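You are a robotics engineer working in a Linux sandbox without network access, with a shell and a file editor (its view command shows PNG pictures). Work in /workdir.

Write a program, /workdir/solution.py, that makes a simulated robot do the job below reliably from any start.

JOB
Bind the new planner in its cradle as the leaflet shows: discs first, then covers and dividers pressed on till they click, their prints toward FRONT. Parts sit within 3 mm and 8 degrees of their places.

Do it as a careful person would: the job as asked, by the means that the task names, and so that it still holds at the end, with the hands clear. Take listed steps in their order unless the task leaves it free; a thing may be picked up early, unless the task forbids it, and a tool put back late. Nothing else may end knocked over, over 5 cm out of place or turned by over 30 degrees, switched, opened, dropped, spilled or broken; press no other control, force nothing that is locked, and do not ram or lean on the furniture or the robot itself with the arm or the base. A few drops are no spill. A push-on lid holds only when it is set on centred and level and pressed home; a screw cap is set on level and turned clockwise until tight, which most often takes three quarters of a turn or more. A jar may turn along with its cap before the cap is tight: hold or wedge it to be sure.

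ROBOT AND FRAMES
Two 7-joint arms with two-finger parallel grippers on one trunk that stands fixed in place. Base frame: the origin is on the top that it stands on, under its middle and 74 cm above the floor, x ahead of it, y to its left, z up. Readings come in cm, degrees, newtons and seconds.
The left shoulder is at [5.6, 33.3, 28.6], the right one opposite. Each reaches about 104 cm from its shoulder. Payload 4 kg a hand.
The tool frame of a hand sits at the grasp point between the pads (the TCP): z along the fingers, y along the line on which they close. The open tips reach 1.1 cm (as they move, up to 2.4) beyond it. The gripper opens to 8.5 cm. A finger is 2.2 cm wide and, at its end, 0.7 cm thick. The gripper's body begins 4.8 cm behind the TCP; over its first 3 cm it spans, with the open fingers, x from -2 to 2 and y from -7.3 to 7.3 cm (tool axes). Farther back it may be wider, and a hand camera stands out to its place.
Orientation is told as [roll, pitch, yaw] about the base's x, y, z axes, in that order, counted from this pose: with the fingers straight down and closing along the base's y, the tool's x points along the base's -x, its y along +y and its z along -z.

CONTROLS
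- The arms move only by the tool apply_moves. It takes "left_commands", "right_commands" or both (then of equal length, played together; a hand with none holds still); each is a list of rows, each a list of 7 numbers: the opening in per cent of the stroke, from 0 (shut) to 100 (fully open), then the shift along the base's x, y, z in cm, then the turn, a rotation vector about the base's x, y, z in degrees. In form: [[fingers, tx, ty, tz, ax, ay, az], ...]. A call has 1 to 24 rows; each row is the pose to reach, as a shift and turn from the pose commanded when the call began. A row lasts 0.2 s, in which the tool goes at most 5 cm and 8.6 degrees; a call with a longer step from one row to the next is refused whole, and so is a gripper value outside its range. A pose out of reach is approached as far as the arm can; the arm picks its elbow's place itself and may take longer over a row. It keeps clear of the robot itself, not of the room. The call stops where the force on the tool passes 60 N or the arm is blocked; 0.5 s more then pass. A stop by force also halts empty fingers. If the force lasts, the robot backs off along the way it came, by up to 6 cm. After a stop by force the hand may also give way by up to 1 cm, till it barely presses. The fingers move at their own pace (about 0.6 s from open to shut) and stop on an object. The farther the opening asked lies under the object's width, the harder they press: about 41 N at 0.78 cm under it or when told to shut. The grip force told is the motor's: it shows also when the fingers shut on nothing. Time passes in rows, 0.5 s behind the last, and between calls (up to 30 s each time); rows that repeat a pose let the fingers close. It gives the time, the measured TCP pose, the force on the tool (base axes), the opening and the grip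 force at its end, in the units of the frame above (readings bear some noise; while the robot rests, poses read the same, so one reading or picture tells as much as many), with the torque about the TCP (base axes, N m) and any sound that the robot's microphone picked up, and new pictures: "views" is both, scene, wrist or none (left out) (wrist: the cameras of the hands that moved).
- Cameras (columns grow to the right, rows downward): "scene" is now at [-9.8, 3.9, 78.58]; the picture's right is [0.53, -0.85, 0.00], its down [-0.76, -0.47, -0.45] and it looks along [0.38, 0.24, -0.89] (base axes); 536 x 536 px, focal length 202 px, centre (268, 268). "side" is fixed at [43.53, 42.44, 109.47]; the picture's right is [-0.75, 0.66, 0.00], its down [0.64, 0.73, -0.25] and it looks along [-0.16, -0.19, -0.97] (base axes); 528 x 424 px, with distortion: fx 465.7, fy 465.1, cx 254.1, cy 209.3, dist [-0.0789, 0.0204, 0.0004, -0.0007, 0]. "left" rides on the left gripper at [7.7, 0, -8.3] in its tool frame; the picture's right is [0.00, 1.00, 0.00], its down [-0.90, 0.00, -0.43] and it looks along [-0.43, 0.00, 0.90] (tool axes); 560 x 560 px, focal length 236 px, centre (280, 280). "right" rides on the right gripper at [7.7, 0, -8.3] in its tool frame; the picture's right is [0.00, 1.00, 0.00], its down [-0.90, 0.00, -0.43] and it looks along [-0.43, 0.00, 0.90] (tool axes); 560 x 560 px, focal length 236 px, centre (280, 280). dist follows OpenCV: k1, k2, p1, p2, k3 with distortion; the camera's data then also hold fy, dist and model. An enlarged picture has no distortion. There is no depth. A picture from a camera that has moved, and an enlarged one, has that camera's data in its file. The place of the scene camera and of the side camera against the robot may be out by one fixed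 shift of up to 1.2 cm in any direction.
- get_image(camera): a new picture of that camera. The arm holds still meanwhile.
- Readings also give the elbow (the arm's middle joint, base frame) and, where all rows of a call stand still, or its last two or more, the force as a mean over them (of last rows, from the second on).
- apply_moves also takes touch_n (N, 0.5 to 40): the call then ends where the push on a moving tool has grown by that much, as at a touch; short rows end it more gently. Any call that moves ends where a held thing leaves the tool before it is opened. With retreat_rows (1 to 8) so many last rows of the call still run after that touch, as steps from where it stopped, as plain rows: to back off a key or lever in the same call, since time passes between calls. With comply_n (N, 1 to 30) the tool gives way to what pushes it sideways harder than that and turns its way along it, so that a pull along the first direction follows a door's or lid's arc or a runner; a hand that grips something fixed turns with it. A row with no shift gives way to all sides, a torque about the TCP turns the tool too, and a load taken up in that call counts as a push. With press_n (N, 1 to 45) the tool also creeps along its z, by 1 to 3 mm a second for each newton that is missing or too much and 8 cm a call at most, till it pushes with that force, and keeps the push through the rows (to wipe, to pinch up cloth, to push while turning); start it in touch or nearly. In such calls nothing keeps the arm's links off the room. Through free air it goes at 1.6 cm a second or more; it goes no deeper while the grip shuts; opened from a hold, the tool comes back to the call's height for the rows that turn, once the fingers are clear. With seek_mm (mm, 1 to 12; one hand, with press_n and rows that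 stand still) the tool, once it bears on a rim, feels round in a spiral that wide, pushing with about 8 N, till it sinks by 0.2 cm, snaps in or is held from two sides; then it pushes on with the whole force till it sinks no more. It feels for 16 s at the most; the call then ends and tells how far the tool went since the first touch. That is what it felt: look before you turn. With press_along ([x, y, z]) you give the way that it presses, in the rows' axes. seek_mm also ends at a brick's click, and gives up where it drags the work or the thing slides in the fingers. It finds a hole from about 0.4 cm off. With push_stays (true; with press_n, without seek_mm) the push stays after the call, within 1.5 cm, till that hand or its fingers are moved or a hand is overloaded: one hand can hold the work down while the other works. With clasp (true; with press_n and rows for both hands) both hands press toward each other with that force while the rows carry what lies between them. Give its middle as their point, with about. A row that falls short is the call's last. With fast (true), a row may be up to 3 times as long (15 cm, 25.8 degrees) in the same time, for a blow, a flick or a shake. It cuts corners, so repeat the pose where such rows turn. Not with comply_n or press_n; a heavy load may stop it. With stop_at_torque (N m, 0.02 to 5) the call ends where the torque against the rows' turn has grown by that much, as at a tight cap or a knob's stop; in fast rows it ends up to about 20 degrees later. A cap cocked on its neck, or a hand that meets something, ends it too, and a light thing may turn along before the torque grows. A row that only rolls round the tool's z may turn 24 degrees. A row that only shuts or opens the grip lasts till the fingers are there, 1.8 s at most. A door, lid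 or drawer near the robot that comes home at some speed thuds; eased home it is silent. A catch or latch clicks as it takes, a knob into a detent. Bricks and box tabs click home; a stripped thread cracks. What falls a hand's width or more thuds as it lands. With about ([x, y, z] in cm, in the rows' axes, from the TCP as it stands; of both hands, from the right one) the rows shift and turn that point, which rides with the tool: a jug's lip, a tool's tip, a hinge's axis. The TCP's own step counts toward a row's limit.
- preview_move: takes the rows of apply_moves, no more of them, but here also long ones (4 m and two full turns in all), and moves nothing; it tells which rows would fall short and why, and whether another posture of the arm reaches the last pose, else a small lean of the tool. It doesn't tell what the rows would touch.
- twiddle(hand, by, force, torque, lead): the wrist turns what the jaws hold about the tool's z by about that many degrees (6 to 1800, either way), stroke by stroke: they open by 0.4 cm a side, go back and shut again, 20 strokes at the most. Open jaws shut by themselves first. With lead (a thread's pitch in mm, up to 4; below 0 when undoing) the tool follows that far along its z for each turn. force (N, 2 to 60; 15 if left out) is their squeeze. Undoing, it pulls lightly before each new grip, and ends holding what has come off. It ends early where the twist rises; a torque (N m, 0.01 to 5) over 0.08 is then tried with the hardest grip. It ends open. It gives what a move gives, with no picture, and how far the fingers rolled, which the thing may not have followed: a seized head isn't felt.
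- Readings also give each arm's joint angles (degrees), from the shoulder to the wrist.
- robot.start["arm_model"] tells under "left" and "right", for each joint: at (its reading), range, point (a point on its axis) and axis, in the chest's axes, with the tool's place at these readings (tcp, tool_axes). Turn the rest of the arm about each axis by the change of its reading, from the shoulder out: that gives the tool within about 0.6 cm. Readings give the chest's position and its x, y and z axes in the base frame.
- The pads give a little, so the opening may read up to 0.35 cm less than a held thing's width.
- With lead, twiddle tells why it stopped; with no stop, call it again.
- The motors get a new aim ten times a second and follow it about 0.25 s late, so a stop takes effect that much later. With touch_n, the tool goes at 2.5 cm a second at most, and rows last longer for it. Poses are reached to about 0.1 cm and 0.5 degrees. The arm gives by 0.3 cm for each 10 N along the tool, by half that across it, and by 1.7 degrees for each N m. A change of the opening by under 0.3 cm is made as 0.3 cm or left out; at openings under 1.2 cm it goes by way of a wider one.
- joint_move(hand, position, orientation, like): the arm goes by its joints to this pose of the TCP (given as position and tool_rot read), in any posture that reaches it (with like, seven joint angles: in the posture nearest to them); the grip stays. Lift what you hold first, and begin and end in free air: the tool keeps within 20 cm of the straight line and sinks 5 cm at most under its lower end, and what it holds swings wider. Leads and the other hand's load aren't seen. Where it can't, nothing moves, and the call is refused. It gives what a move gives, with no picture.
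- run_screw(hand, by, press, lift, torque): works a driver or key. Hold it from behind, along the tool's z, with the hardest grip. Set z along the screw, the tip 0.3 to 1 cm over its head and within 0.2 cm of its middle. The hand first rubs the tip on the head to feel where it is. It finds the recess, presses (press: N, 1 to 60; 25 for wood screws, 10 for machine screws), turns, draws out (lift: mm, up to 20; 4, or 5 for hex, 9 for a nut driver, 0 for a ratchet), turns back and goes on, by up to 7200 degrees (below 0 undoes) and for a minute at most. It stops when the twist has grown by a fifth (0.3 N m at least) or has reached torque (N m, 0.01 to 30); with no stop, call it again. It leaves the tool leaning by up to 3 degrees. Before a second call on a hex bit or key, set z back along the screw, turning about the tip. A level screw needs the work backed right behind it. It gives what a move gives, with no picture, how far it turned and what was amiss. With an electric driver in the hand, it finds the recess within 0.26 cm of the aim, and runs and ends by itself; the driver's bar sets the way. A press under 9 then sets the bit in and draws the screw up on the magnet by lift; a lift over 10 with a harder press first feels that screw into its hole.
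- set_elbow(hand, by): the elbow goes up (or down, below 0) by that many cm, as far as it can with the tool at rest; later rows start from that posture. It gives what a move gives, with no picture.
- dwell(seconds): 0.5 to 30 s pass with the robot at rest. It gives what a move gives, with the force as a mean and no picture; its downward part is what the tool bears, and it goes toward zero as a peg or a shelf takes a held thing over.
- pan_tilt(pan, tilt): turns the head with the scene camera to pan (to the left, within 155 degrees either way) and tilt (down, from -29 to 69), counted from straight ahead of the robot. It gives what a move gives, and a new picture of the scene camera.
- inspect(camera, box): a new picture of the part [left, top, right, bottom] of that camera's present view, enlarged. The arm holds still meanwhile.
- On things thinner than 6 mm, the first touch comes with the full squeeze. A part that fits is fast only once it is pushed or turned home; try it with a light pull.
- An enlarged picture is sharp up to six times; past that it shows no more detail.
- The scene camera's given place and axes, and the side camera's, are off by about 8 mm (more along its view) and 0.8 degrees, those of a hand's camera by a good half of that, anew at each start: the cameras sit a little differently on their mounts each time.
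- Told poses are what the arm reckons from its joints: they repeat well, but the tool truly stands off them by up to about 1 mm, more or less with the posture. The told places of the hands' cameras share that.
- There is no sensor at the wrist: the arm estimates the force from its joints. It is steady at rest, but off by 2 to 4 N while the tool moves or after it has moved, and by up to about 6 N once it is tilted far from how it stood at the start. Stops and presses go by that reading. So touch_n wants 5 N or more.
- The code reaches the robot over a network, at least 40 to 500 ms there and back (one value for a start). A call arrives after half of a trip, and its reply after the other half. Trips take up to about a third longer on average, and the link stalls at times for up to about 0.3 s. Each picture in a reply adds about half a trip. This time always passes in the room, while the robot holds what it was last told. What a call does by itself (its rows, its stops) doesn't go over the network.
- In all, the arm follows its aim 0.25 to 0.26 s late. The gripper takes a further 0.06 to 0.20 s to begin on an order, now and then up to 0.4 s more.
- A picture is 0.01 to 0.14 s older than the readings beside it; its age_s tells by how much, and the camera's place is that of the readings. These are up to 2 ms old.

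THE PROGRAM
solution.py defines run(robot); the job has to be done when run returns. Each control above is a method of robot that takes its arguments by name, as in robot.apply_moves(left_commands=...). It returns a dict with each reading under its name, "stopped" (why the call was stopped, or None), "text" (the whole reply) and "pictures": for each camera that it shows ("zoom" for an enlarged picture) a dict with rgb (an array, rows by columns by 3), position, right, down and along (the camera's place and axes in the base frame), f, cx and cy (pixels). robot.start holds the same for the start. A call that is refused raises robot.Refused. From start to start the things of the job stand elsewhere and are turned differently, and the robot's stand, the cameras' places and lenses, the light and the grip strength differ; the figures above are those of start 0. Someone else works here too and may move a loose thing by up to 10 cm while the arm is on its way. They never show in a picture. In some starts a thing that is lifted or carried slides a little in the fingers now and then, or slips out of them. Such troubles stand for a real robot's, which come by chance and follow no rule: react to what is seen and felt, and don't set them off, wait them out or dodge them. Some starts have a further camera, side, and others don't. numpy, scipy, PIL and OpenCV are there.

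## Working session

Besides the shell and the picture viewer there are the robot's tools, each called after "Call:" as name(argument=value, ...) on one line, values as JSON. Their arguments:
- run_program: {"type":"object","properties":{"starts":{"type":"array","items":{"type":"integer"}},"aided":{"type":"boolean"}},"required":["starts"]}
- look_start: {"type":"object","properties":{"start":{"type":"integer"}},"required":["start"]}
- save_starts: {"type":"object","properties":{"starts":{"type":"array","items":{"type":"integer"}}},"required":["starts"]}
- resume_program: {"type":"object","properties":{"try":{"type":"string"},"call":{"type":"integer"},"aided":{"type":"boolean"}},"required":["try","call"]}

Start 0 reads:
time_s: 0.0
left_position: [20.84, 78.17, 28.87]
left_tool_rot: [0.0, 0.0, 0.0]
left_ft_force: [0.0, 0.0, 0.0]
left_torque: [0.0, 0.0, 0.0]
left_finger_gap: 8.51
left_finger_force: 0.0
left_joint angles: [-52.9, 25.0, 29.8, 80.4, -12.4, 77.8, -97.1]
left_elbow: [16.4, 47.81, 66.6]
right_position: [37.63, 0.62, 27.25]
right_tool_rot: [0.0, 0.0, 0.0]
right_ft_force: [0.0, 0.0, 0.0]
right_torque: [0.0, 0.0, 0.0]
right_finger_gap: 8.51
right_finger_force: 0.0
right_joint angles: [46.2, 22.5, -0.6, 84.5, 0.2, 73.0, 133.2]
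right_elbow: [17.51, -21.69, 67.39]
chest position: [0.0, -0.02, 28.56]
chest axes: [[1.0, -0.0002, 0.0], [0.0002, 1.0, 0.0], [0.0, 0.0, 1.0]]
head pan, tilt: [32.1, 63.1]
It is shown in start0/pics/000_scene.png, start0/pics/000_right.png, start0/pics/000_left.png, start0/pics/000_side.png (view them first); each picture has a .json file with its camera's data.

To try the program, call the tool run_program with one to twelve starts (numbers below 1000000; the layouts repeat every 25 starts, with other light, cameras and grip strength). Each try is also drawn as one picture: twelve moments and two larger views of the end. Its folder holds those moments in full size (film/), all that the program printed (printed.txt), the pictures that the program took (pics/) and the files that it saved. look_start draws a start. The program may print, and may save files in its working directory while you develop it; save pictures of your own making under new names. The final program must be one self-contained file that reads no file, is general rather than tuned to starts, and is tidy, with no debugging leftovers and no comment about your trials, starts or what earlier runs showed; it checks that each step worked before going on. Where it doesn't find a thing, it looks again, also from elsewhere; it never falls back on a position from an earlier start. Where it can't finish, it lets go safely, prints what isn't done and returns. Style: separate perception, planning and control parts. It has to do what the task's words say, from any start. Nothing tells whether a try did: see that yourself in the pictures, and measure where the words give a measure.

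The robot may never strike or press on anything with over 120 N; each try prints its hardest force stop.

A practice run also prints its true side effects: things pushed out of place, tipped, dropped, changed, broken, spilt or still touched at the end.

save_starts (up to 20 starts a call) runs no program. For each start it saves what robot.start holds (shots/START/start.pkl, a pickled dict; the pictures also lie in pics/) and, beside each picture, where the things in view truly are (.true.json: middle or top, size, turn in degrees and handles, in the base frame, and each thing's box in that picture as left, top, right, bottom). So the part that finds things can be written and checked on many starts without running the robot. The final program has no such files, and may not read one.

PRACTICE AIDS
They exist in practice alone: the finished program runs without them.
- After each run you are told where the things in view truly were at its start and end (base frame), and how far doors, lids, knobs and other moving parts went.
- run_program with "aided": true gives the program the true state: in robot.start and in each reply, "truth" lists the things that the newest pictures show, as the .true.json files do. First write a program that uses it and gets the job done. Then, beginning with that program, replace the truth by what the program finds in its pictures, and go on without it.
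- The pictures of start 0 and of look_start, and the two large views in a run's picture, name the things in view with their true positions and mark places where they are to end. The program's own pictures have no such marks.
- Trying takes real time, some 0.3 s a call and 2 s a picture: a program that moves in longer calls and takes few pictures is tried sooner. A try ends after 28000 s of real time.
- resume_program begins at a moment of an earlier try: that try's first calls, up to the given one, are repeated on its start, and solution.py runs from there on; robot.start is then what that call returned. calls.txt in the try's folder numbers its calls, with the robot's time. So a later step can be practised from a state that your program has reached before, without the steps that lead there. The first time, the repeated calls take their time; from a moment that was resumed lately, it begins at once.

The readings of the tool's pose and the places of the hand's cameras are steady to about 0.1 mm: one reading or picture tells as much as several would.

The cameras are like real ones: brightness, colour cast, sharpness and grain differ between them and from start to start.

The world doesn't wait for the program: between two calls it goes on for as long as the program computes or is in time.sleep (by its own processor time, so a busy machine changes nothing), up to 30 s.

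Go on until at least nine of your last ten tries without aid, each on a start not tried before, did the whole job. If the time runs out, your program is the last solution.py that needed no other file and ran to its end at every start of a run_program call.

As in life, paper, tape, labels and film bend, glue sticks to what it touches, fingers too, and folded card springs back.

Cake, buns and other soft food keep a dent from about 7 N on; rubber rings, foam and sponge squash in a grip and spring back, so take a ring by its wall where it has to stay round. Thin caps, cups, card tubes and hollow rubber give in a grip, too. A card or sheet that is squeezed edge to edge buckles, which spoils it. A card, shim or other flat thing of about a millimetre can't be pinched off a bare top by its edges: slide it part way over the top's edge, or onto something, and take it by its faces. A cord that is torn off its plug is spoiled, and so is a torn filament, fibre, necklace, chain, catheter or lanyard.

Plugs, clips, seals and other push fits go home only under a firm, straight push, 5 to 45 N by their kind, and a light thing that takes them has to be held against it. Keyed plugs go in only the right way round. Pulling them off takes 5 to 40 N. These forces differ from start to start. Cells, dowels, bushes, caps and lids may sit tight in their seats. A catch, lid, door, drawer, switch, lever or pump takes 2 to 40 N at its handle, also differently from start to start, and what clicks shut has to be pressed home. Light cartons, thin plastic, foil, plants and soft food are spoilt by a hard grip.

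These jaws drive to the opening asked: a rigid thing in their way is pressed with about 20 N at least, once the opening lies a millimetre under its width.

```bash
cd /workdir; ls -laR . | head -50; for f in start0/pics/*.json; do echo $f; cat $f; echo; done; nproc; free -g; python3 -c "import cv2, numpy, scipy; print(cv2.__version__, numpy.__version__, scipy.__version__)"
```

```text
.:
total 16
drwxr-xr-x  4 agent agent 4096 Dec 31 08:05 .
drwxr-xr-x 22 root  root  4096 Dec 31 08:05 ..
drwxr-xr-x  2 agent agent 4096 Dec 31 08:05 pics
drwxr-xr-x  3 agent agent 4096 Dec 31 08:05 start0

./pics:
total 8
drwxr-xr-x 2 agent agent 4096 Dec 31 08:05 .
drwxr-xr-x 4 agent agent 4096 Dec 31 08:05 ..

./start0:
total 12
drwxr-xr-x 3 agent agent 4096 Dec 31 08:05 .
drwxr-xr-x 4 agent agent 4096 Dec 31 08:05 ..
drwxr-xr-x 2 agent agent 4096 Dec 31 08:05 pics

./start0/pics:
total 1636
drwxr-xr-x 2 agent agent   4096 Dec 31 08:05 .
drwxr-xr-x 3 agent agent   4096 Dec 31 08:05 ..
-rw-r--r-- 1 agent agent    190 Jan  1  1970 000_left.json
-rw-r--r-- 1 agent agent 439765 Jan  1  1970 000_left.png
-rw-r--r-- 1 agent agent    188 Jan  1  1970 000_right.json
-rw-r--r-- 1 agent agent 376587 Jan  1  1970 000_right.png
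-rw-r--r-- 1 agent agent    192 Jan  1  1970 000_scene.json
-rw-r--r-- 1 agent agent 449021 Jan  1  1970 000_scene.png
-rw-r--r-- 1 agent agent    274 Jan  1  1970 000_side.json
-rw-r--r-- 1 agent agent 380832 Jan  1  1970 000_side.png
start0/pics/000_left.json
{"position": [13.23, 78.11, 37.19], "right": [-0.0005, 1.0, 0.0012], "down": [0.9031, -0.0, 0.4296], "along": [0.4296, 0.0013, -0.9031], "f": 236.3, "cx": 280.0, "cy": 280.0, "age_s": 0.028}
start0/pics/000_right.json
{"position": [29.96, 0.64, 35.6], "right": [-0.0004, 1.0, 0.0009], "down": [0.9033, -0.0001, 0.429], "along": [0.429, 0.001, -0.9033], "f": 236.3, "cx": 280.0, "cy": 280.0, "age_s": 0.024}
start0/pics/000_scene.json
{"position": [-9.8, 3.9, 78.58], "right": [0.5318, -0.8469, 0.0], "down": [-0.7552, -0.4742, -0.4526], "along": [0.3833, 0.2407, -0.8917], "f": 202.3, "cx": 268.0, "cy": 268.0, "age_s": 0.032}
start0/pics/000_side.json
{"position": [43.53, 42.44, 109.47], "right": [-0.754, 0.6568, 0.0], "down": [0.6364, 0.7306, -0.2473], "along": [-0.1624, -0.1865, -0.9689], "f": 465.7, "cx": 254.1, "cy": 209.3, "fy": 465.1, "dist": [-0.0789, 0.0204, 0.0004, -0.0007, 0], "model": "radial", "age_s": 0.037}
2
               total        used        free      shared  buff/cache   available
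Mem:               3           0           3           0           0           3
Swap:              0           0           0
4.12.0 2.3.5 1.16.1
```

View /workdir/start0/pics/000_scene.png

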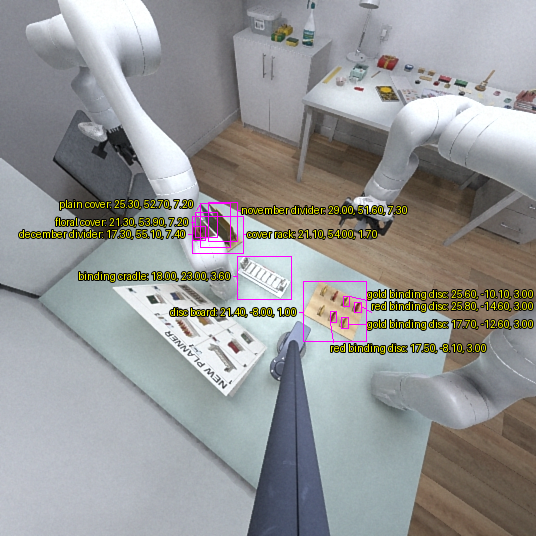

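View /workdir/start0/pics/000_right.png

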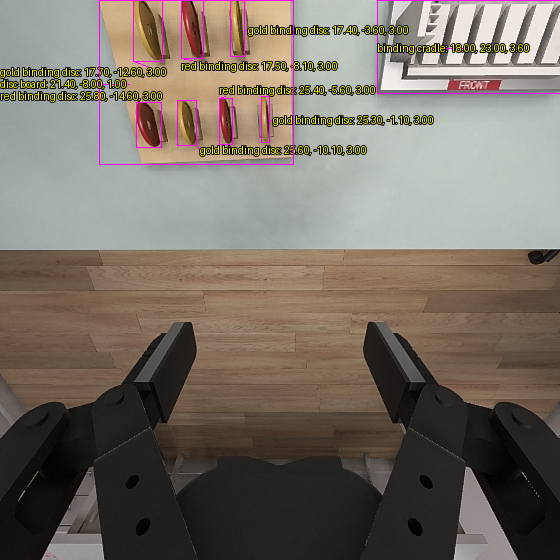

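View /workdir/start0/pics/000_left.png

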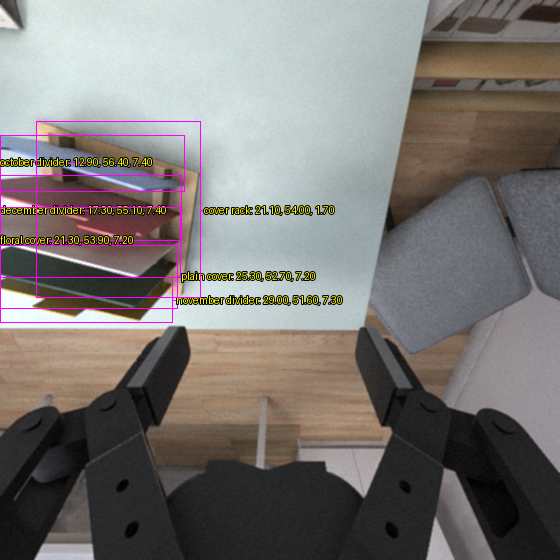

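View /workdir/start0/pics/000_side.png

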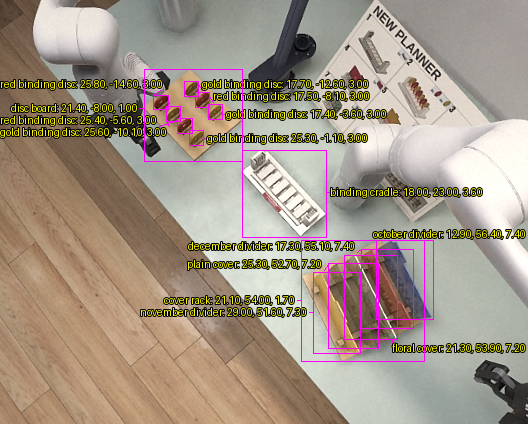

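Call:
save_starts(starts=[0,1,2,3,4,5,6,7,8,9,10,11,12])

```text
shots/0: start.pkl, pics/000_scene.true.json, pics/000_right.true.json, pics/000_left.true.json, pics/000_side.true.json
shots/1: start.pkl, pics/000_scene.true.json, pics/000_right.true.json, pics/000_left.true.json, pics/000_side.true.json
shots/2: start.pkl, pics/000_scene.true.json, pics/000_right.true.json, pics/000_left.true.json, pics/000_side.true.json
shots/3: start.pkl, pics/000_scene.true.json, pics/000_right.true.json, pics/000_left.true.json, pics/000_side.true.json
shots/4: start.pkl, pics/000_scene.true.json, pics/000_right.true.json, pics/000_left.true.json, pics/000_side.true.json
shots/5: start.pkl, pics/000_scene.true.json, pics/000_right.true.json, pics/000_left.true.json, pics/000_side.true.json
shots/6: start.pkl, pics/000_scene.true.json, pics/000_right.true.json, pics/000_left.true.json, pics/000_side.true.json
shots/7: start.pkl, pics/000_scene.true.json, pics/000_right.true.json, pics/000_left.true.json, pics/000_side.true.json
shots/8: start.pkl, pics/000_scene.true.json, pics/000_right.true.json, pics/000_left.true.json, pics/000_side.true.json
shots/9: start.pkl, pics/000_scene.true.json, pics/000_right.true.json, pics/000_left.true.json, pics/000_side.true.json
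shots/10: start.pkl, pics/000_scene.true.json, pics/000_right.true.json, pics/000_left.true.json, pics/000_side.true.json
shots/11: start.pkl, pics/000_scene.true.json, pics/000_right.true.json, pics/000_left.true.json, pics/000_side.true.json
shots/12: start.pkl, pics/000_scene.true.json, pics/000_right.true.json, pics/000_left.true.json, pics/000_side.true.json
```

```bash
cd /workdir; ls -R shots/0; for c in scene side; do cat shots/0/pics/000_$c.true.json; echo; done; python3 -c "
import pickle
d=pickle.load(open('shots/0/start.pkl','rb'))
for k,v in d.items():
    if k!='pictures': print(k, v)
for k,v in d['pictures'].items(): print(k, {a:(b if a!='rgb' else b.shape) for a,b in v.items()})
"
```

```text
shots/0:
pics
start.pkl

shots/0/pics:
000_left.json
000_left.png
000_left.true.json
000_right.json
000_right.png
000_right.true.json
000_scene.json
000_scene.png
000_scene.true.json
000_side.json
000_side.png
000_side.true.json
{"time_s": 0.0, "things": [{"name": "binding cradle", "centre": [18.0, 23.0, 3.6], "size": [21.5, 8.5, 7.2], "yaw": 90.0, "tilt": 0, "foot_top_z": [0.0, 7.2], "box": [237, 256, 291, 299]}, {"name": "gold binding disc", "centre": [25.3, -1.1, 3.0], "size": [4.4, 4.4, 0.5], "yaw": -178.0, "tilt": 90, "foot_top_z": [0.7, 5.3]}, {"name": "red binding disc", "centre": [25.8, -14.6, 3.0], "size": [4.4, 4.4, 0.5], "yaw": -178.0, "tilt": 90, "foot_top_z": [0.7, 5.3], "box": [354, 302, 361, 312]}, {"name": "gold binding disc", "centre": [17.4, -3.6, 3.0], "size": [4.4, 4.4, 0.5], "yaw": -178.0, "tilt": 90, "foot_top_z": [0.7, 5.3]}, {"name": "red binding disc", "centre": [17.5, -8.1, 3.0], "size": [4.4, 4.4, 0.5], "yaw": -178.0, "tilt": 90, "foot_top_z": [0.7, 5.3], "box": [330, 311, 336, 322]}, {"name": "gold binding disc", "centre": [25.6, -10.1,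 3.0], "size": [4.4, 4.4, 0.5], "yaw": -178.0, "tilt": 90, "foot_top_z": [0.7, 5.3], "box": [343, 296, 349, 306]}, {"name": "red binding disc", "centre": [25.4, -5.6, 3.0], "size": [4.4, 4.4, 0.5], "yaw": -178.0, "tilt": 90, "foot_top_z": [0.7, 5.3]}, {"name": "gold binding disc", "centre": [17.7, -12.6, 3.0], "size": [4.4, 4.4, 0.5], "yaw": -178.0, "tilt": 90, "foot_top_z": [0.7, 5.3], "box": [341, 317, 348, 328]}, {"name": "plain cover", "centre": [25.3, 52.7, 7.2], "size": [18.6, 0.2, 12.8], "yaw": 73.0, "tilt": 2, "foot_top_z": [0.8, 13.6], "box": [200, 203, 230, 247]}, {"name": "december divider", "centre": [17.3, 55.1, 7.4], "size": [17.8, 0.2, 13.1], "yaw": 73.0, "tilt": 2, "foot_top_z": [0.8, 13.9], "box": [192, 226, 205, 240]}, {"name": "november divider", "centre": [29.0, 51.6, 7.3], "size": [17.8, 0.2, 13.0], "yaw": 73.0, "tilt": 2, "foot_top_z": [0.8, 13.8], "box": [208, 202, 237, 241]}, {"name": "october divider", "centre": [12.9, 56.4, 7.4], "size": [17.8, 0.2, 13.1], "yaw": 73.0, "tilt": 2, "foot_top_z": [0.8, 13.9]}, {"name": "floral cover", "centre": [21.3, 53.9, 7.2], "size": [18.6, 0.2, 12.8], "yaw": 73.0, "tilt": 2, "foot_top_z": [0.8, 13.6], "box": [195, 212, 217, 237]}, {"name": "disc board", "centre": [21.4, -8.0, 1.0], "size": [20.0, 16.0, 1.9], "yaw": 92.0, "tilt": 0, "foot_top_z": [0.0, 1.9], "box": [303, 281, 366, 341]}, {"name": "cover rack", "centre": [21.1, 54.0, 1.7], "size": [21.0, 21.0, 3.4], "yaw": 73.0, "tilt": 0, "foot_top_z": [0.0, 3.4], "box": [192, 216, 243, 253]}]}
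{"time_s": 0.0, "things": [{"name": "binding cradle", "centre": [18.0, 23.0, 3.6], "size": [21.5, 8.5, 7.2], "yaw": 90.0, "tilt": 0, "foot_top_z": [0.0, 7.2], "box": [242, 150, 326, 237]}, {"name": "gold binding disc", "centre": [25.3, -1.1, 3.0], "size": [4.4, 4.4, 0.5], "yaw": -178.0, "tilt": 90, "foot_top_z": [0.7, 5.3], "box": [189, 130, 203, 145]}, {"name": "red binding disc", "centre": [25.8, -14.6, 3.0], "size": [4.4, 4.4, 0.5], "yaw": -178.0, "tilt": 90, "foot_top_z": [0.7, 5.3], "box": [153, 95, 168, 109]}, {"name": "gold binding disc", "centre": [17.4, -3.6, 3.0], "size": [4.4, 4.4, 0.5], "yaw": -178.0, "tilt": 90, "foot_top_z": [0.7, 5.3], "box": [208, 104, 222, 119]}, {"name": "red binding disc", "centre": [17.5, -8.1, 3.0], "size": [4.4, 4.4, 0.5], "yaw": -178.0, "tilt": 90, "foot_top_z": [0.7, 5.3], "box": [195, 92, 209, 107]}, {"name": "gold binding disc", "centre": [25.6, -10.1, 3.0], "size": [4.4, 4.4, 0.5], "yaw": -178.0, "tilt": 90, "foot_top_z": [0.7, 5.3], "box": [166, 106, 180, 121]}, {"name": "red binding disc", "centre": [25.4, -5.6, 3.0], "size": [4.4, 4.4, 0.5], "yaw": -178.0, "tilt": 90, "foot_top_z": [0.7, 5.3], "box": [177, 118, 192, 133]}, {"name": "gold binding disc", "centre": [17.7, -12.6, 3.0], "size": [4.4, 4.4, 0.5], "yaw": -178.0, "tilt": 90, "foot_top_z": [0.7, 5.3], "box": [184, 81, 198, 96]}, {"name": "plain cover", "centre": [25.3, 52.7, 7.2], "size": [18.6, 0.2, 12.8], "yaw": 73.0, "tilt": 2, "foot_top_z": [0.8, 13.6], "box": [328, 263, 378, 348]}, {"name": "december divider", "centre": [17.3, 55.1, 7.4], "size": [17.8, 0.2, 13.1], "yaw": 73.0, "tilt": 2, "foot_top_z": [0.8, 13.9], "box": [361, 249, 413, 328]}, {"name": "november divider", "centre": [29.0, 51.6, 7.3], "size": [17.8, 0.2, 13.0], "yaw": 73.0, "tilt": 2, "foot_top_z":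 [0.8, 13.8], "box": [313, 272, 360, 353]}, {"name": "october divider", "centre": [12.9, 56.4, 7.4], "size": [17.8, 0.2, 13.1], "yaw": 73.0, "tilt": 2, "foot_top_z": [0.8, 13.9], "box": [376, 240, 433, 319]}, {"name": "floral cover", "centre": [21.3, 53.9, 7.2], "size": [18.6, 0.2, 12.8], "yaw": 73.0, "tilt": 2, "foot_top_z": [0.8, 13.6], "box": [344, 255, 397, 339]}, {"name": "disc board", "centre": [21.4, -8.0, 1.0], "size": [20.0, 16.0, 1.9], "yaw": 92.0, "tilt": 0, "foot_top_z": [0.0, 1.9], "box": [144, 69, 242, 161]}, {"name": "cover rack", "centre": [21.1, 54.0, 1.7], "size": [21.0, 21.0, 3.4], "yaw": 73.0, "tilt": 0, "foot_top_z": [0.0, 3.4], "box": [301, 240, 424, 361]}]}
stopped None
text time_s: 0.0
left_position: [20.84, 78.17, 28.87]
left_tool_rot: [0.0, 0.0, 0.0]
left_ft_force: [0.0, 0.0, 0.0]
left_torque: [0.0, 0.0, 0.0]
left_finger_gap: 8.51
left_finger_force: 0.0
left_joint angles: [-52.9, 25.0, 29.8, 80.4, -12.4, 77.8, -97.1]
left_elbow: [16.4, 47.81, 66.6]
right_position: [37.63, 0.62, 27.25]
right_tool_rot: [0.0, 0.0, 0.0]
right_ft_force: [0.0, 0.0, 0.0]
right_torque: [0.0, 0.0, 0.0]
right_finger_gap: 8.51
right_finger_force: 0.0
right_joint angles: [46.2, 22.5, -0.6, 84.5, 0.2, 73.0, 133.2]
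right_elbow: [17.51, -21.69, 67.39]
chest position: [0.0, -0.02, 28.56]
chest axes: [[1.0, -0.0002, 0.0], [0.0002, 1.0, 0.0], [0.0, 0.0, 1.0]]
head pan, tilt: [32.1, 63.1]
time_s 0.0
left_position [20.84, 78.17, 28.87]
left_tool_rot [0.0, 0.0, 0.0]
left_ft_force [0.0, 0.0, 0.0]
left_torque [0.0, 0.0, 0.0]
left_finger_gap 8.51
left_finger_force 0.0
left_joint angles [-52.9, 25.0, 29.8, 80.4, -12.4, 77.8, -97.1]
left_elbow [16.4, 47.81, 66.6]
right_position [37.63, 0.62, 27.25]
right_tool_rot [0.0, 0.0, 0.0]
right_ft_force [0.0, 0.0, 0.0]
right_torque [0.0, 0.0, 0.0]
right_finger_gap 8.51
right_finger_force 0.0
right_joint angles [46.2, 22.5, -0.6, 84.5, 0.2, 73.0, 133.2]
right_elbow [17.51, -21.69, 67.39]
chest position [0.0, -0.02, 28.56]
chest axes [[1.0, -0.0002, 0.0], [0.0002, 1.0, 0.0], [0.0, 0.0, 1.0]]
head pan, tilt [32.1, 63.1]
arm_model {'left': {'at': [-52.85, 25.01, 29.8, 80.41, -12.41, 77.84, -97.11], 'range': [[-175.0, 175.0], [-126.0, 126.0], [-175.0, 175.0], [2.0, 145.0], [-175.0, 175.0], [-117.0, 117.0], [-175.0, 175.0]], 'point': [[6.0, 33.0, -12.83], [5.57, 33.32, 0.0], [10.43, 40.8, 19.07], [16.42, 47.78, 38.0], [19.54, 67.9, 33.47], [20.83, 78.17, 31.24], [20.85, 78.17, 14.5]], 'axis': [[0.0, 0.0, -1.0], [-0.7971, 0.6039, 0.0], [0.2553, 0.3369, 0.9063], [-0.9636, 0.1651, 0.2101], [0.1203, 0.9701, -0.2108], [-0.9924, 0.123, 0.0], [0.0, -0.0001, -1.0]], 'slides': [False, False, False, False, False, False, False], 'tcp': [20.85, 78.16, 0.29], 'tool_axes': [[-1.0, -0.0007, 0.0], [-0.0007, 1.0, -0.0001], [0.0, -0.0001, -1.0]]}, 'right': {'at': [46.21, 22.55, -0.58, 84.54, 0.24, 72.96, 133.19], 'range': [[-175.0, 175.0], [-126.0, 126.0], [-175.0, 175.0], [2.0, 145.0], [-175.0, 175.0], [-117.0, 117.0], [-175.0, 175.0]], 'point': [[6.0, -33.0, -12.83], [6.39,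 -33.37, 0.0], [12.43, -27.99, 19.43], [17.55, -21.73, 38.87], [30.72, -6.77, 32.75], [37.63, 0.63, 29.63], [37.61, 0.63, 12.89]], 'axis': [[0.0, 0.0, 1.0], [-0.7219, 0.692, 0.0], [-0.2653, -0.2768, -0.9236], [-0.7283, 0.6852, 0.0039], [-0.6541, -0.697, 0.2938], [-0.7292, 0.6843, -0.0002], [0.0005, 0.0008, 1.0]], 'slides': [False, False, False, False, False, False, False], 'tcp': [37.61, 0.62, -1.32], 'tool_axes': [[-1.0, -0.0002, 0.0005], [-0.0002, 1.0, -0.0008], [-0.0005, -0.0008, -1.0]]}}
scene {'position': array([-9.8 ,  3.9 , 78.58]), 'right': array([ 0.5318, -0.8469,  0.    ]), 'down': array([-0.7552, -0.4742, -0.4526]), 'along': array([ 0.3833,  0.2407, -0.8917]), 'f': 202.3, 'cx': 268.0, 'cy': 268.0, 'age_s': 0.032, 'rgb': (536, 536, 3)}
right {'position': array([29.96,  0.64, 35.6 ]), 'right': array([-4.e-04,  1.e+00,  9.e-04]), 'down': array([ 9.033e-01, -1.000e-04,  4.290e-01]), 'along': array([ 0.429 ,  0.001 , -0.9033]), 'f': 236.3, 'cx': 280.0, 'cy': 280.0, 'age_s': 0.024, 'rgb': (560, 560, 3)}
left {'position': array([13.23, 78.11, 37.19]), 'right': array([-5.0e-04,  1.0e+00,  1.2e-03]), 'down': array([ 0.9031, -0.    ,  0.4296]), 'along': array([ 0.4296,  0.0013, -0.9031]), 'f': 236.3, 'cx': 280.0, 'cy': 280.0, 'age_s': 0.028, 'rgb': (560, 560, 3)}
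side {'position': array([ 43.53,  42.44, 109.47]), 'right': array([-0.754 ,  0.6568,  0.    ]), 'down': array([ 0.6364,  0.7306, -0.2473]), 'along': array([-0.1624, -0.1865, -0.9689]), 'f': 465.7, 'cx': 254.1, 'cy': 209.3, 'fy': 465.1, 'dist': array([-0.0789,  0.0204,  0.0004, -0.0007,  0.    ]), 'model': 'radial', 'age_s': 0.037, 'rgb': (424, 528, 3)}
```

Call:
save_starts(starts=[13,14,15,16,17,18,19,20,21,22,23,24])

```text
shots/13: start.pkl, pics/000_scene.true.json, pics/000_right.true.json, pics/000_left.true.json, pics/000_side.true.json
shots/14: start.pkl, pics/000_scene.true.json, pics/000_right.true.json, pics/000_left.true.json, pics/000_side.true.json
shots/15: start.pkl, pics/000_scene.true.json, pics/000_right.true.json, pics/000_left.true.json, pics/000_side.true.json
shots/16: start.pkl, pics/000_scene.true.json, pics/000_right.true.json, pics/000_left.true.json, pics/000_side.true.json
shots/17: start.pkl, pics/000_scene.true.json, pics/000_right.true.json, pics/000_left.true.json, pics/000_side.true.json
shots/18: start.pkl, pics/000_scene.true.json, pics/000_right.true.json, pics/000_left.true.json, pics/000_side.true.json
shots/19: start.pkl, pics/000_scene.true.json, pics/000_right.true.json, pics/000_left.true.json, pics/000_side.true.json
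shots/20: start.pkl, pics/000_scene.true.json, pics/000_right.true.json, pics/000_left.true.json, pics/000_side.true.json
shots/21: start.pkl, pics/000_scene.true.json, pics/000_right.true.json, pics/000_left.true.json, pics/000_side.true.json
shots/22: start.pkl, pics/000_scene.true.json, pics/000_right.true.json, pics/000_left.true.json, pics/000_side.true.json
shots/23: start.pkl, pics/000_scene.true.json, pics/000_right.true.json, pics/000_left.true.json, pics/000_side.true.json
shots/24: start.pkl, pics/000_scene.true.json, pics/000_right.true.json, pics/000_left.true.json, pics/000_side.true.json
```

```bash
cd /workdir; mkdir -p dev; cat > dev/summ.py <<'E'
import pickle, json, glob, sys
for s in range(25):
    d=pickle.load(open(f'shots/{s}/start.pkl','rb'))
    t=json.load(open(f'shots/{s}/pics/000_scene.true.json'))['things']
    print('---',s, list(d['pictures']), 'L',d['left_position'],d['left_tool_rot'],'R',d['right_position'],d['right_tool_rot'],'head',d['head pan, tilt'], 'chest', d['chest position'])
    print('   cams', {k:(v['rgb'].shape[:2],v['f']) for k,v in d['pictures'].items()}, d['pictures']['scene']['position'])
    for x in t:
        if x['name'] in('binding cradle','disc board','cover rack'): print('   ',x['name'],x['centre'],x['size'],x['yaw'])
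    print('    discs',[(x['name'].split()[0],x['size'][0]) for x in t if 'binding disc' in x['name']])
    print('    sheets',[(x['name'],x['size'],x['yaw']) for x in t if ('cover' in x['name'] or 'divider' in x['name']) and 'rack' not in x['name']])
    print('    other',[x['name'] for x in t if not any(k in x['name'] for k in ('cover','divider','disc','cradle'))])
E
python3 dev/summ.py
```

```text
--- 0 ['scene', 'right', 'left', 'side'] L [20.84, 78.17, 28.87] [0.0, 0.0, 0.0] R [37.63, 0.62, 27.25] [0.0, 0.0, 0.0] head [32.1, 63.1] chest [0.0, -0.02, 28.56]
   cams {'scene': ((536, 536), 202.3), 'right': ((560, 560), 236.3), 'left': ((560, 560), 236.3), 'side': ((424, 528), 465.7)} [-9.8   3.9  78.58]
    binding cradle [18.0, 23.0, 3.6] [21.5, 8.5, 7.2] 90.0
    disc board [21.4, -8.0, 1.0] [20.0, 16.0, 1.9] 92.0
    cover rack [21.1, 54.0, 1.7] [21.0, 21.0, 3.4] 73.0
    discs [('gold', 4.4), ('red', 4.4), ('gold', 4.4), ('red', 4.4), ('gold', 4.4), ('red', 4.4), ('gold', 4.4)]
    sheets [('plain cover', [18.6, 0.2, 12.8], 73.0), ('december divider', [17.8, 0.2, 13.1], 73.0), ('november divider', [17.8, 0.2, 13.0], 73.0), ('october divider', [17.8, 0.2, 13.1], 73.0), ('floral cover', [18.6, 0.2, 12.8], 73.0)]
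    other []Traceback (most recent call last):
  File "/workdir/dev/summ.py", line 5, in <module>
    print('---',s, list(d['pictures']), 'L',d['left_position'],d['left_tool_rot'],'R',d['right_position'],d['right_tool_rot'],'head',d['head pan, tilt'], 'chest', d['chest position'])
                                                                                                                                     ~^^^^^^^^^^^^^^^^^^
KeyError: 'head pan, tilt'
```

```bash
cd /workdir; cat > dev/mont.py <<'E'
import cv2, numpy as np, sys
def montage(ims, cols, size, labels=None):
    out=[]
    for i,im in enumerate(ims):
        h,w=im.shape[:2]; s=min(size[0]/w,size[1]/h)
        r=cv2.resize(im,(int(w*s),int(h*s)),interpolation=cv2.INTER_AREA if s<1 else cv2.INTER_CUBIC)
        if r.ndim==2: r=cv2.cvtColor(r,cv2.COLOR_GRAY2BGR)
        c=np.zeros((size[1],size[0],3),np.uint8); c[:r.shape[0],:r.shape[1]]=r
        if labels: 
            cv2.putText(c,str(labels[i]),(4,16),0,0.55,(0,0,0),3); cv2.putText(c,str(labels[i]),(4,16),0,0.55,(0,255,255),1)
        out.append(c)
    while len(out)%cols: out.append(np.zeros_like(out[0]))
    return np.vstack([np.hstack(out[i:i+cols]) for i in range(0,len(out),cols)])
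if __name__=='__main__':
    out,cols,w,h=sys.argv[1],int(sys.argv[2]),int(sys.argv[3]),int(sys.argv[4])
    fs=sys.argv[5:]
    cv2.imwrite(out,montage([cv2.imread(f) for f in fs],cols,(w,h),['/'.join(f.replace('/pics','').split('/')[-2:]) for f in fs]))
E
python3 dev/mont.py dev/m.png 4 480 480 $(for i in 0 1 2 3 4 5 6 7 8 9 10 11; do echo shots/$i/pics/000_scene.png; done)
```

```text
(no output)
```

View /workdir/dev/m.png

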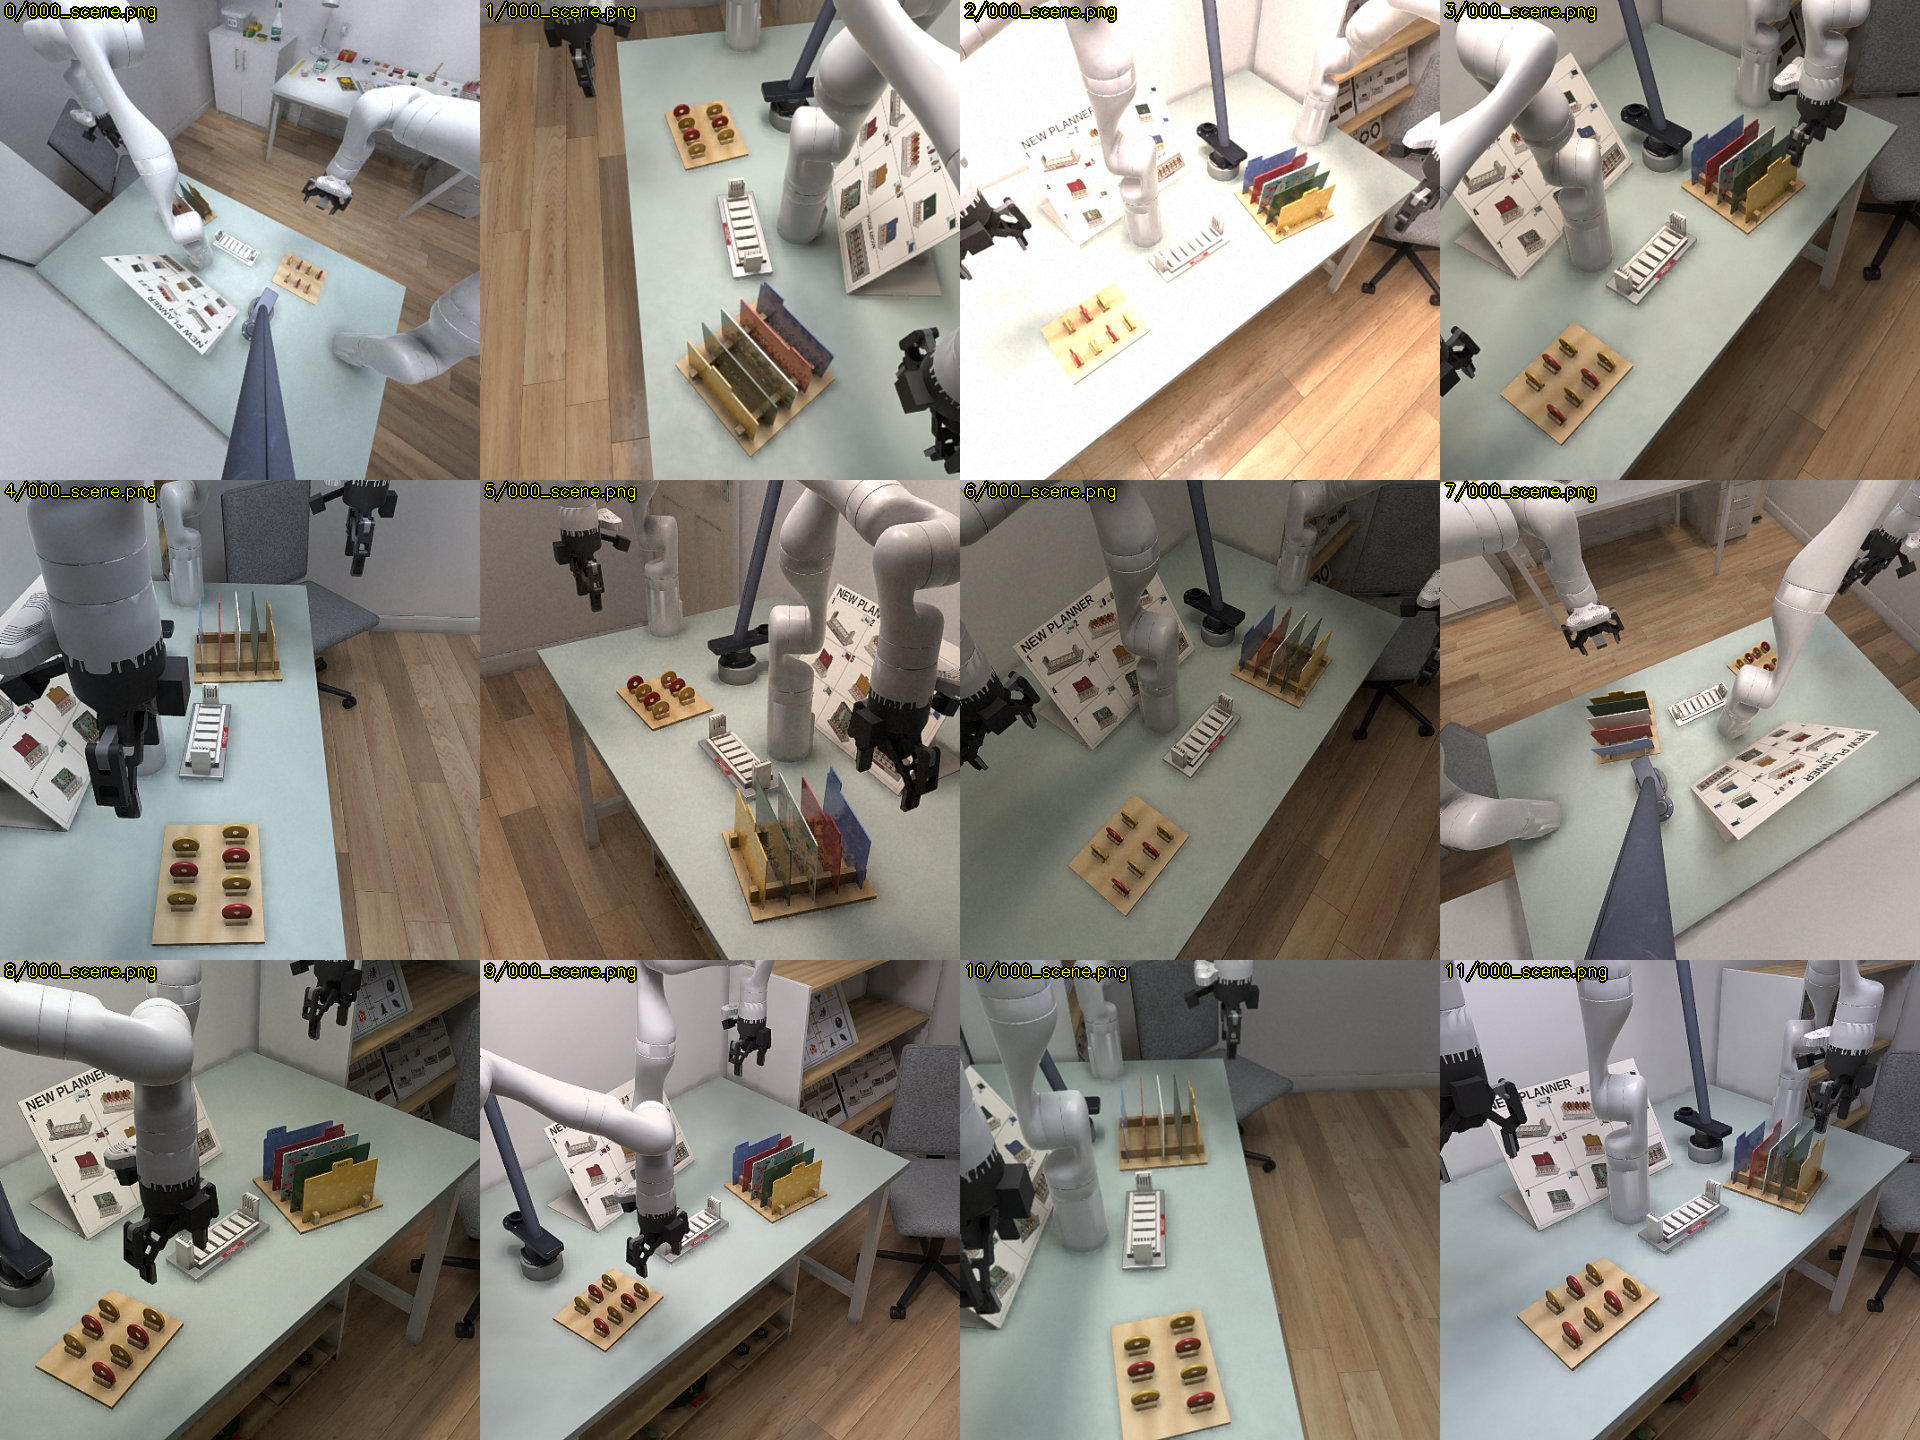

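```bash
cd /workdir; cat > dev/summ.py <<'E'
import pickle, json, glob, sys
import numpy as np
for s in range(25):
    d=pickle.load(open(f'shots/{s}/start.pkl','rb'))
    t=json.load(open(f'shots/{s}/pics/000_scene.true.json'))['things']
    g={x['name']:x for x in t}
    def loc(x,b):
        a=np.radians(b['yaw']); p=np.array(x['centre'][:2])-b['centre'][:2]
        return (round(float(p@[np.cos(a),np.sin(a)]),1),round(float(p@[-np.sin(a),np.cos(a)]),1))
    print(s, 'side' in d['pictures'], 'L',d['left_position'],'R',d['right_position'],d['left_tool_rot']==d['right_tool_rot']==[0,0,0],'head',d.get('head pan, tilt'), 'f',[(v['rgb'].shape[0],v['f']) for k,v in d['pictures'].items()], d['pictures']['scene']['position'])
    print('   ',[(k[:7],g[k]['centre'],g[k]['yaw']) for k in ('binding cradle','disc board','cover rack')], d['arm_model']['left']['point'][0], d['chest position'])
    if s<4:
      print('    discs',[(x['name'][0],loc(x,g['disc board'])) for x in t if 'binding disc' in x['name']])
      print('    sheets',[(x['name'][:4],loc(x,g['cover rack']),x['yaw']-g['cover rack']['yaw']) for x in t if ('cover' in x['name'] or 'divider' in x['name']) and 'rack' not in x['name']])
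E
python3 dev/summ.py
```

```text
0 True L [20.84, 78.17, 28.87] R [37.63, 0.62, 27.25] True head [32.1, 63.1] f [(536, 202.3), (560, 236.3), (560, 236.3), (424, 465.7)] [-9.8   3.9  78.58]
    [('binding', [18.0, 23.0, 3.6], 90.0), ('disc bo', [21.4, -8.0, 1.0], 92.0), ('cover r', [21.1, 54.0, 1.7], 73.0)] [6.0, 33.0, -12.83] [0.0, -0.02, 28.56]
    discs [('g', (6.8, -4.1)), ('r', (-6.7, -4.2)), ('g', (4.5, 3.8)), ('r', (0.0, 3.9)), ('g', (-2.2, -4.1)), ('r', (2.3, -4.1)), ('g', (-4.5, 3.9))]
    sheets [('plai', (-0.0, -4.4), 0.0), ('dece', (-0.1, 4.0), 0.0), ('nove', (0.0, -8.3), 0.0), ('octo', (-0.1, 8.5), 0.0), ('flor', (-0.0, -0.2), 0.0)]
1 True L [6.81, 80.52, 30.52] R [45.16, 8.3, 26.18] False head None f [(536, 558.5), (560, 236.3), (560, 236.3), (424, 350.5)] [33.8  90.33 92.05]
    [('binding', [18.0, 33.0, 3.6], 90.0), ('disc bo', [21.9, 1.9, 1.0], 99.0), ('cover r', [21.7, 63.4, 1.7], 121.0)] [6.0, 33.0, -12.83] [-0.01, -0.01, 28.58]
    discs [('g', (6.7, -4.1)), ('r', (-6.8, -4.0)), ('g', (4.5, 3.9)), ('r', (0.0, 3.9)), ('g', (-2.3, -4.0)), ('r', (2.2, -4.1)), ('g', (-4.4, 3.9))]
    sheets [('plai', (0.0, -4.4), 0.0), ('dece', (0.1, 4.0), 0.0), ('nove', (-0.1, -8.2), 0.0), ('octo', (0.1, 8.6), 0.0), ('flor', (-0.0, -0.2), 0.0)]
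2 True L [54.25, -3.22, 32.64] R [16.86, -66.29, 33.0] True head None f [(536, 433.8), (560, 236.3), (560, 236.3), (424, 541.1)] [ 64.24 -62.42  86.88]Traceback (most recent call last):
  File "/workdir/dev/summ.py", line 11, in <module>
    print('   ',[(k[:7],g[k]['centre'],g[k]['yaw']) for k in ('binding cradle','disc board','cover rack')], d['arm_model']['left']['point'][0], d['chest position'])
                        ~^^^
KeyError: 'cover rack'
```

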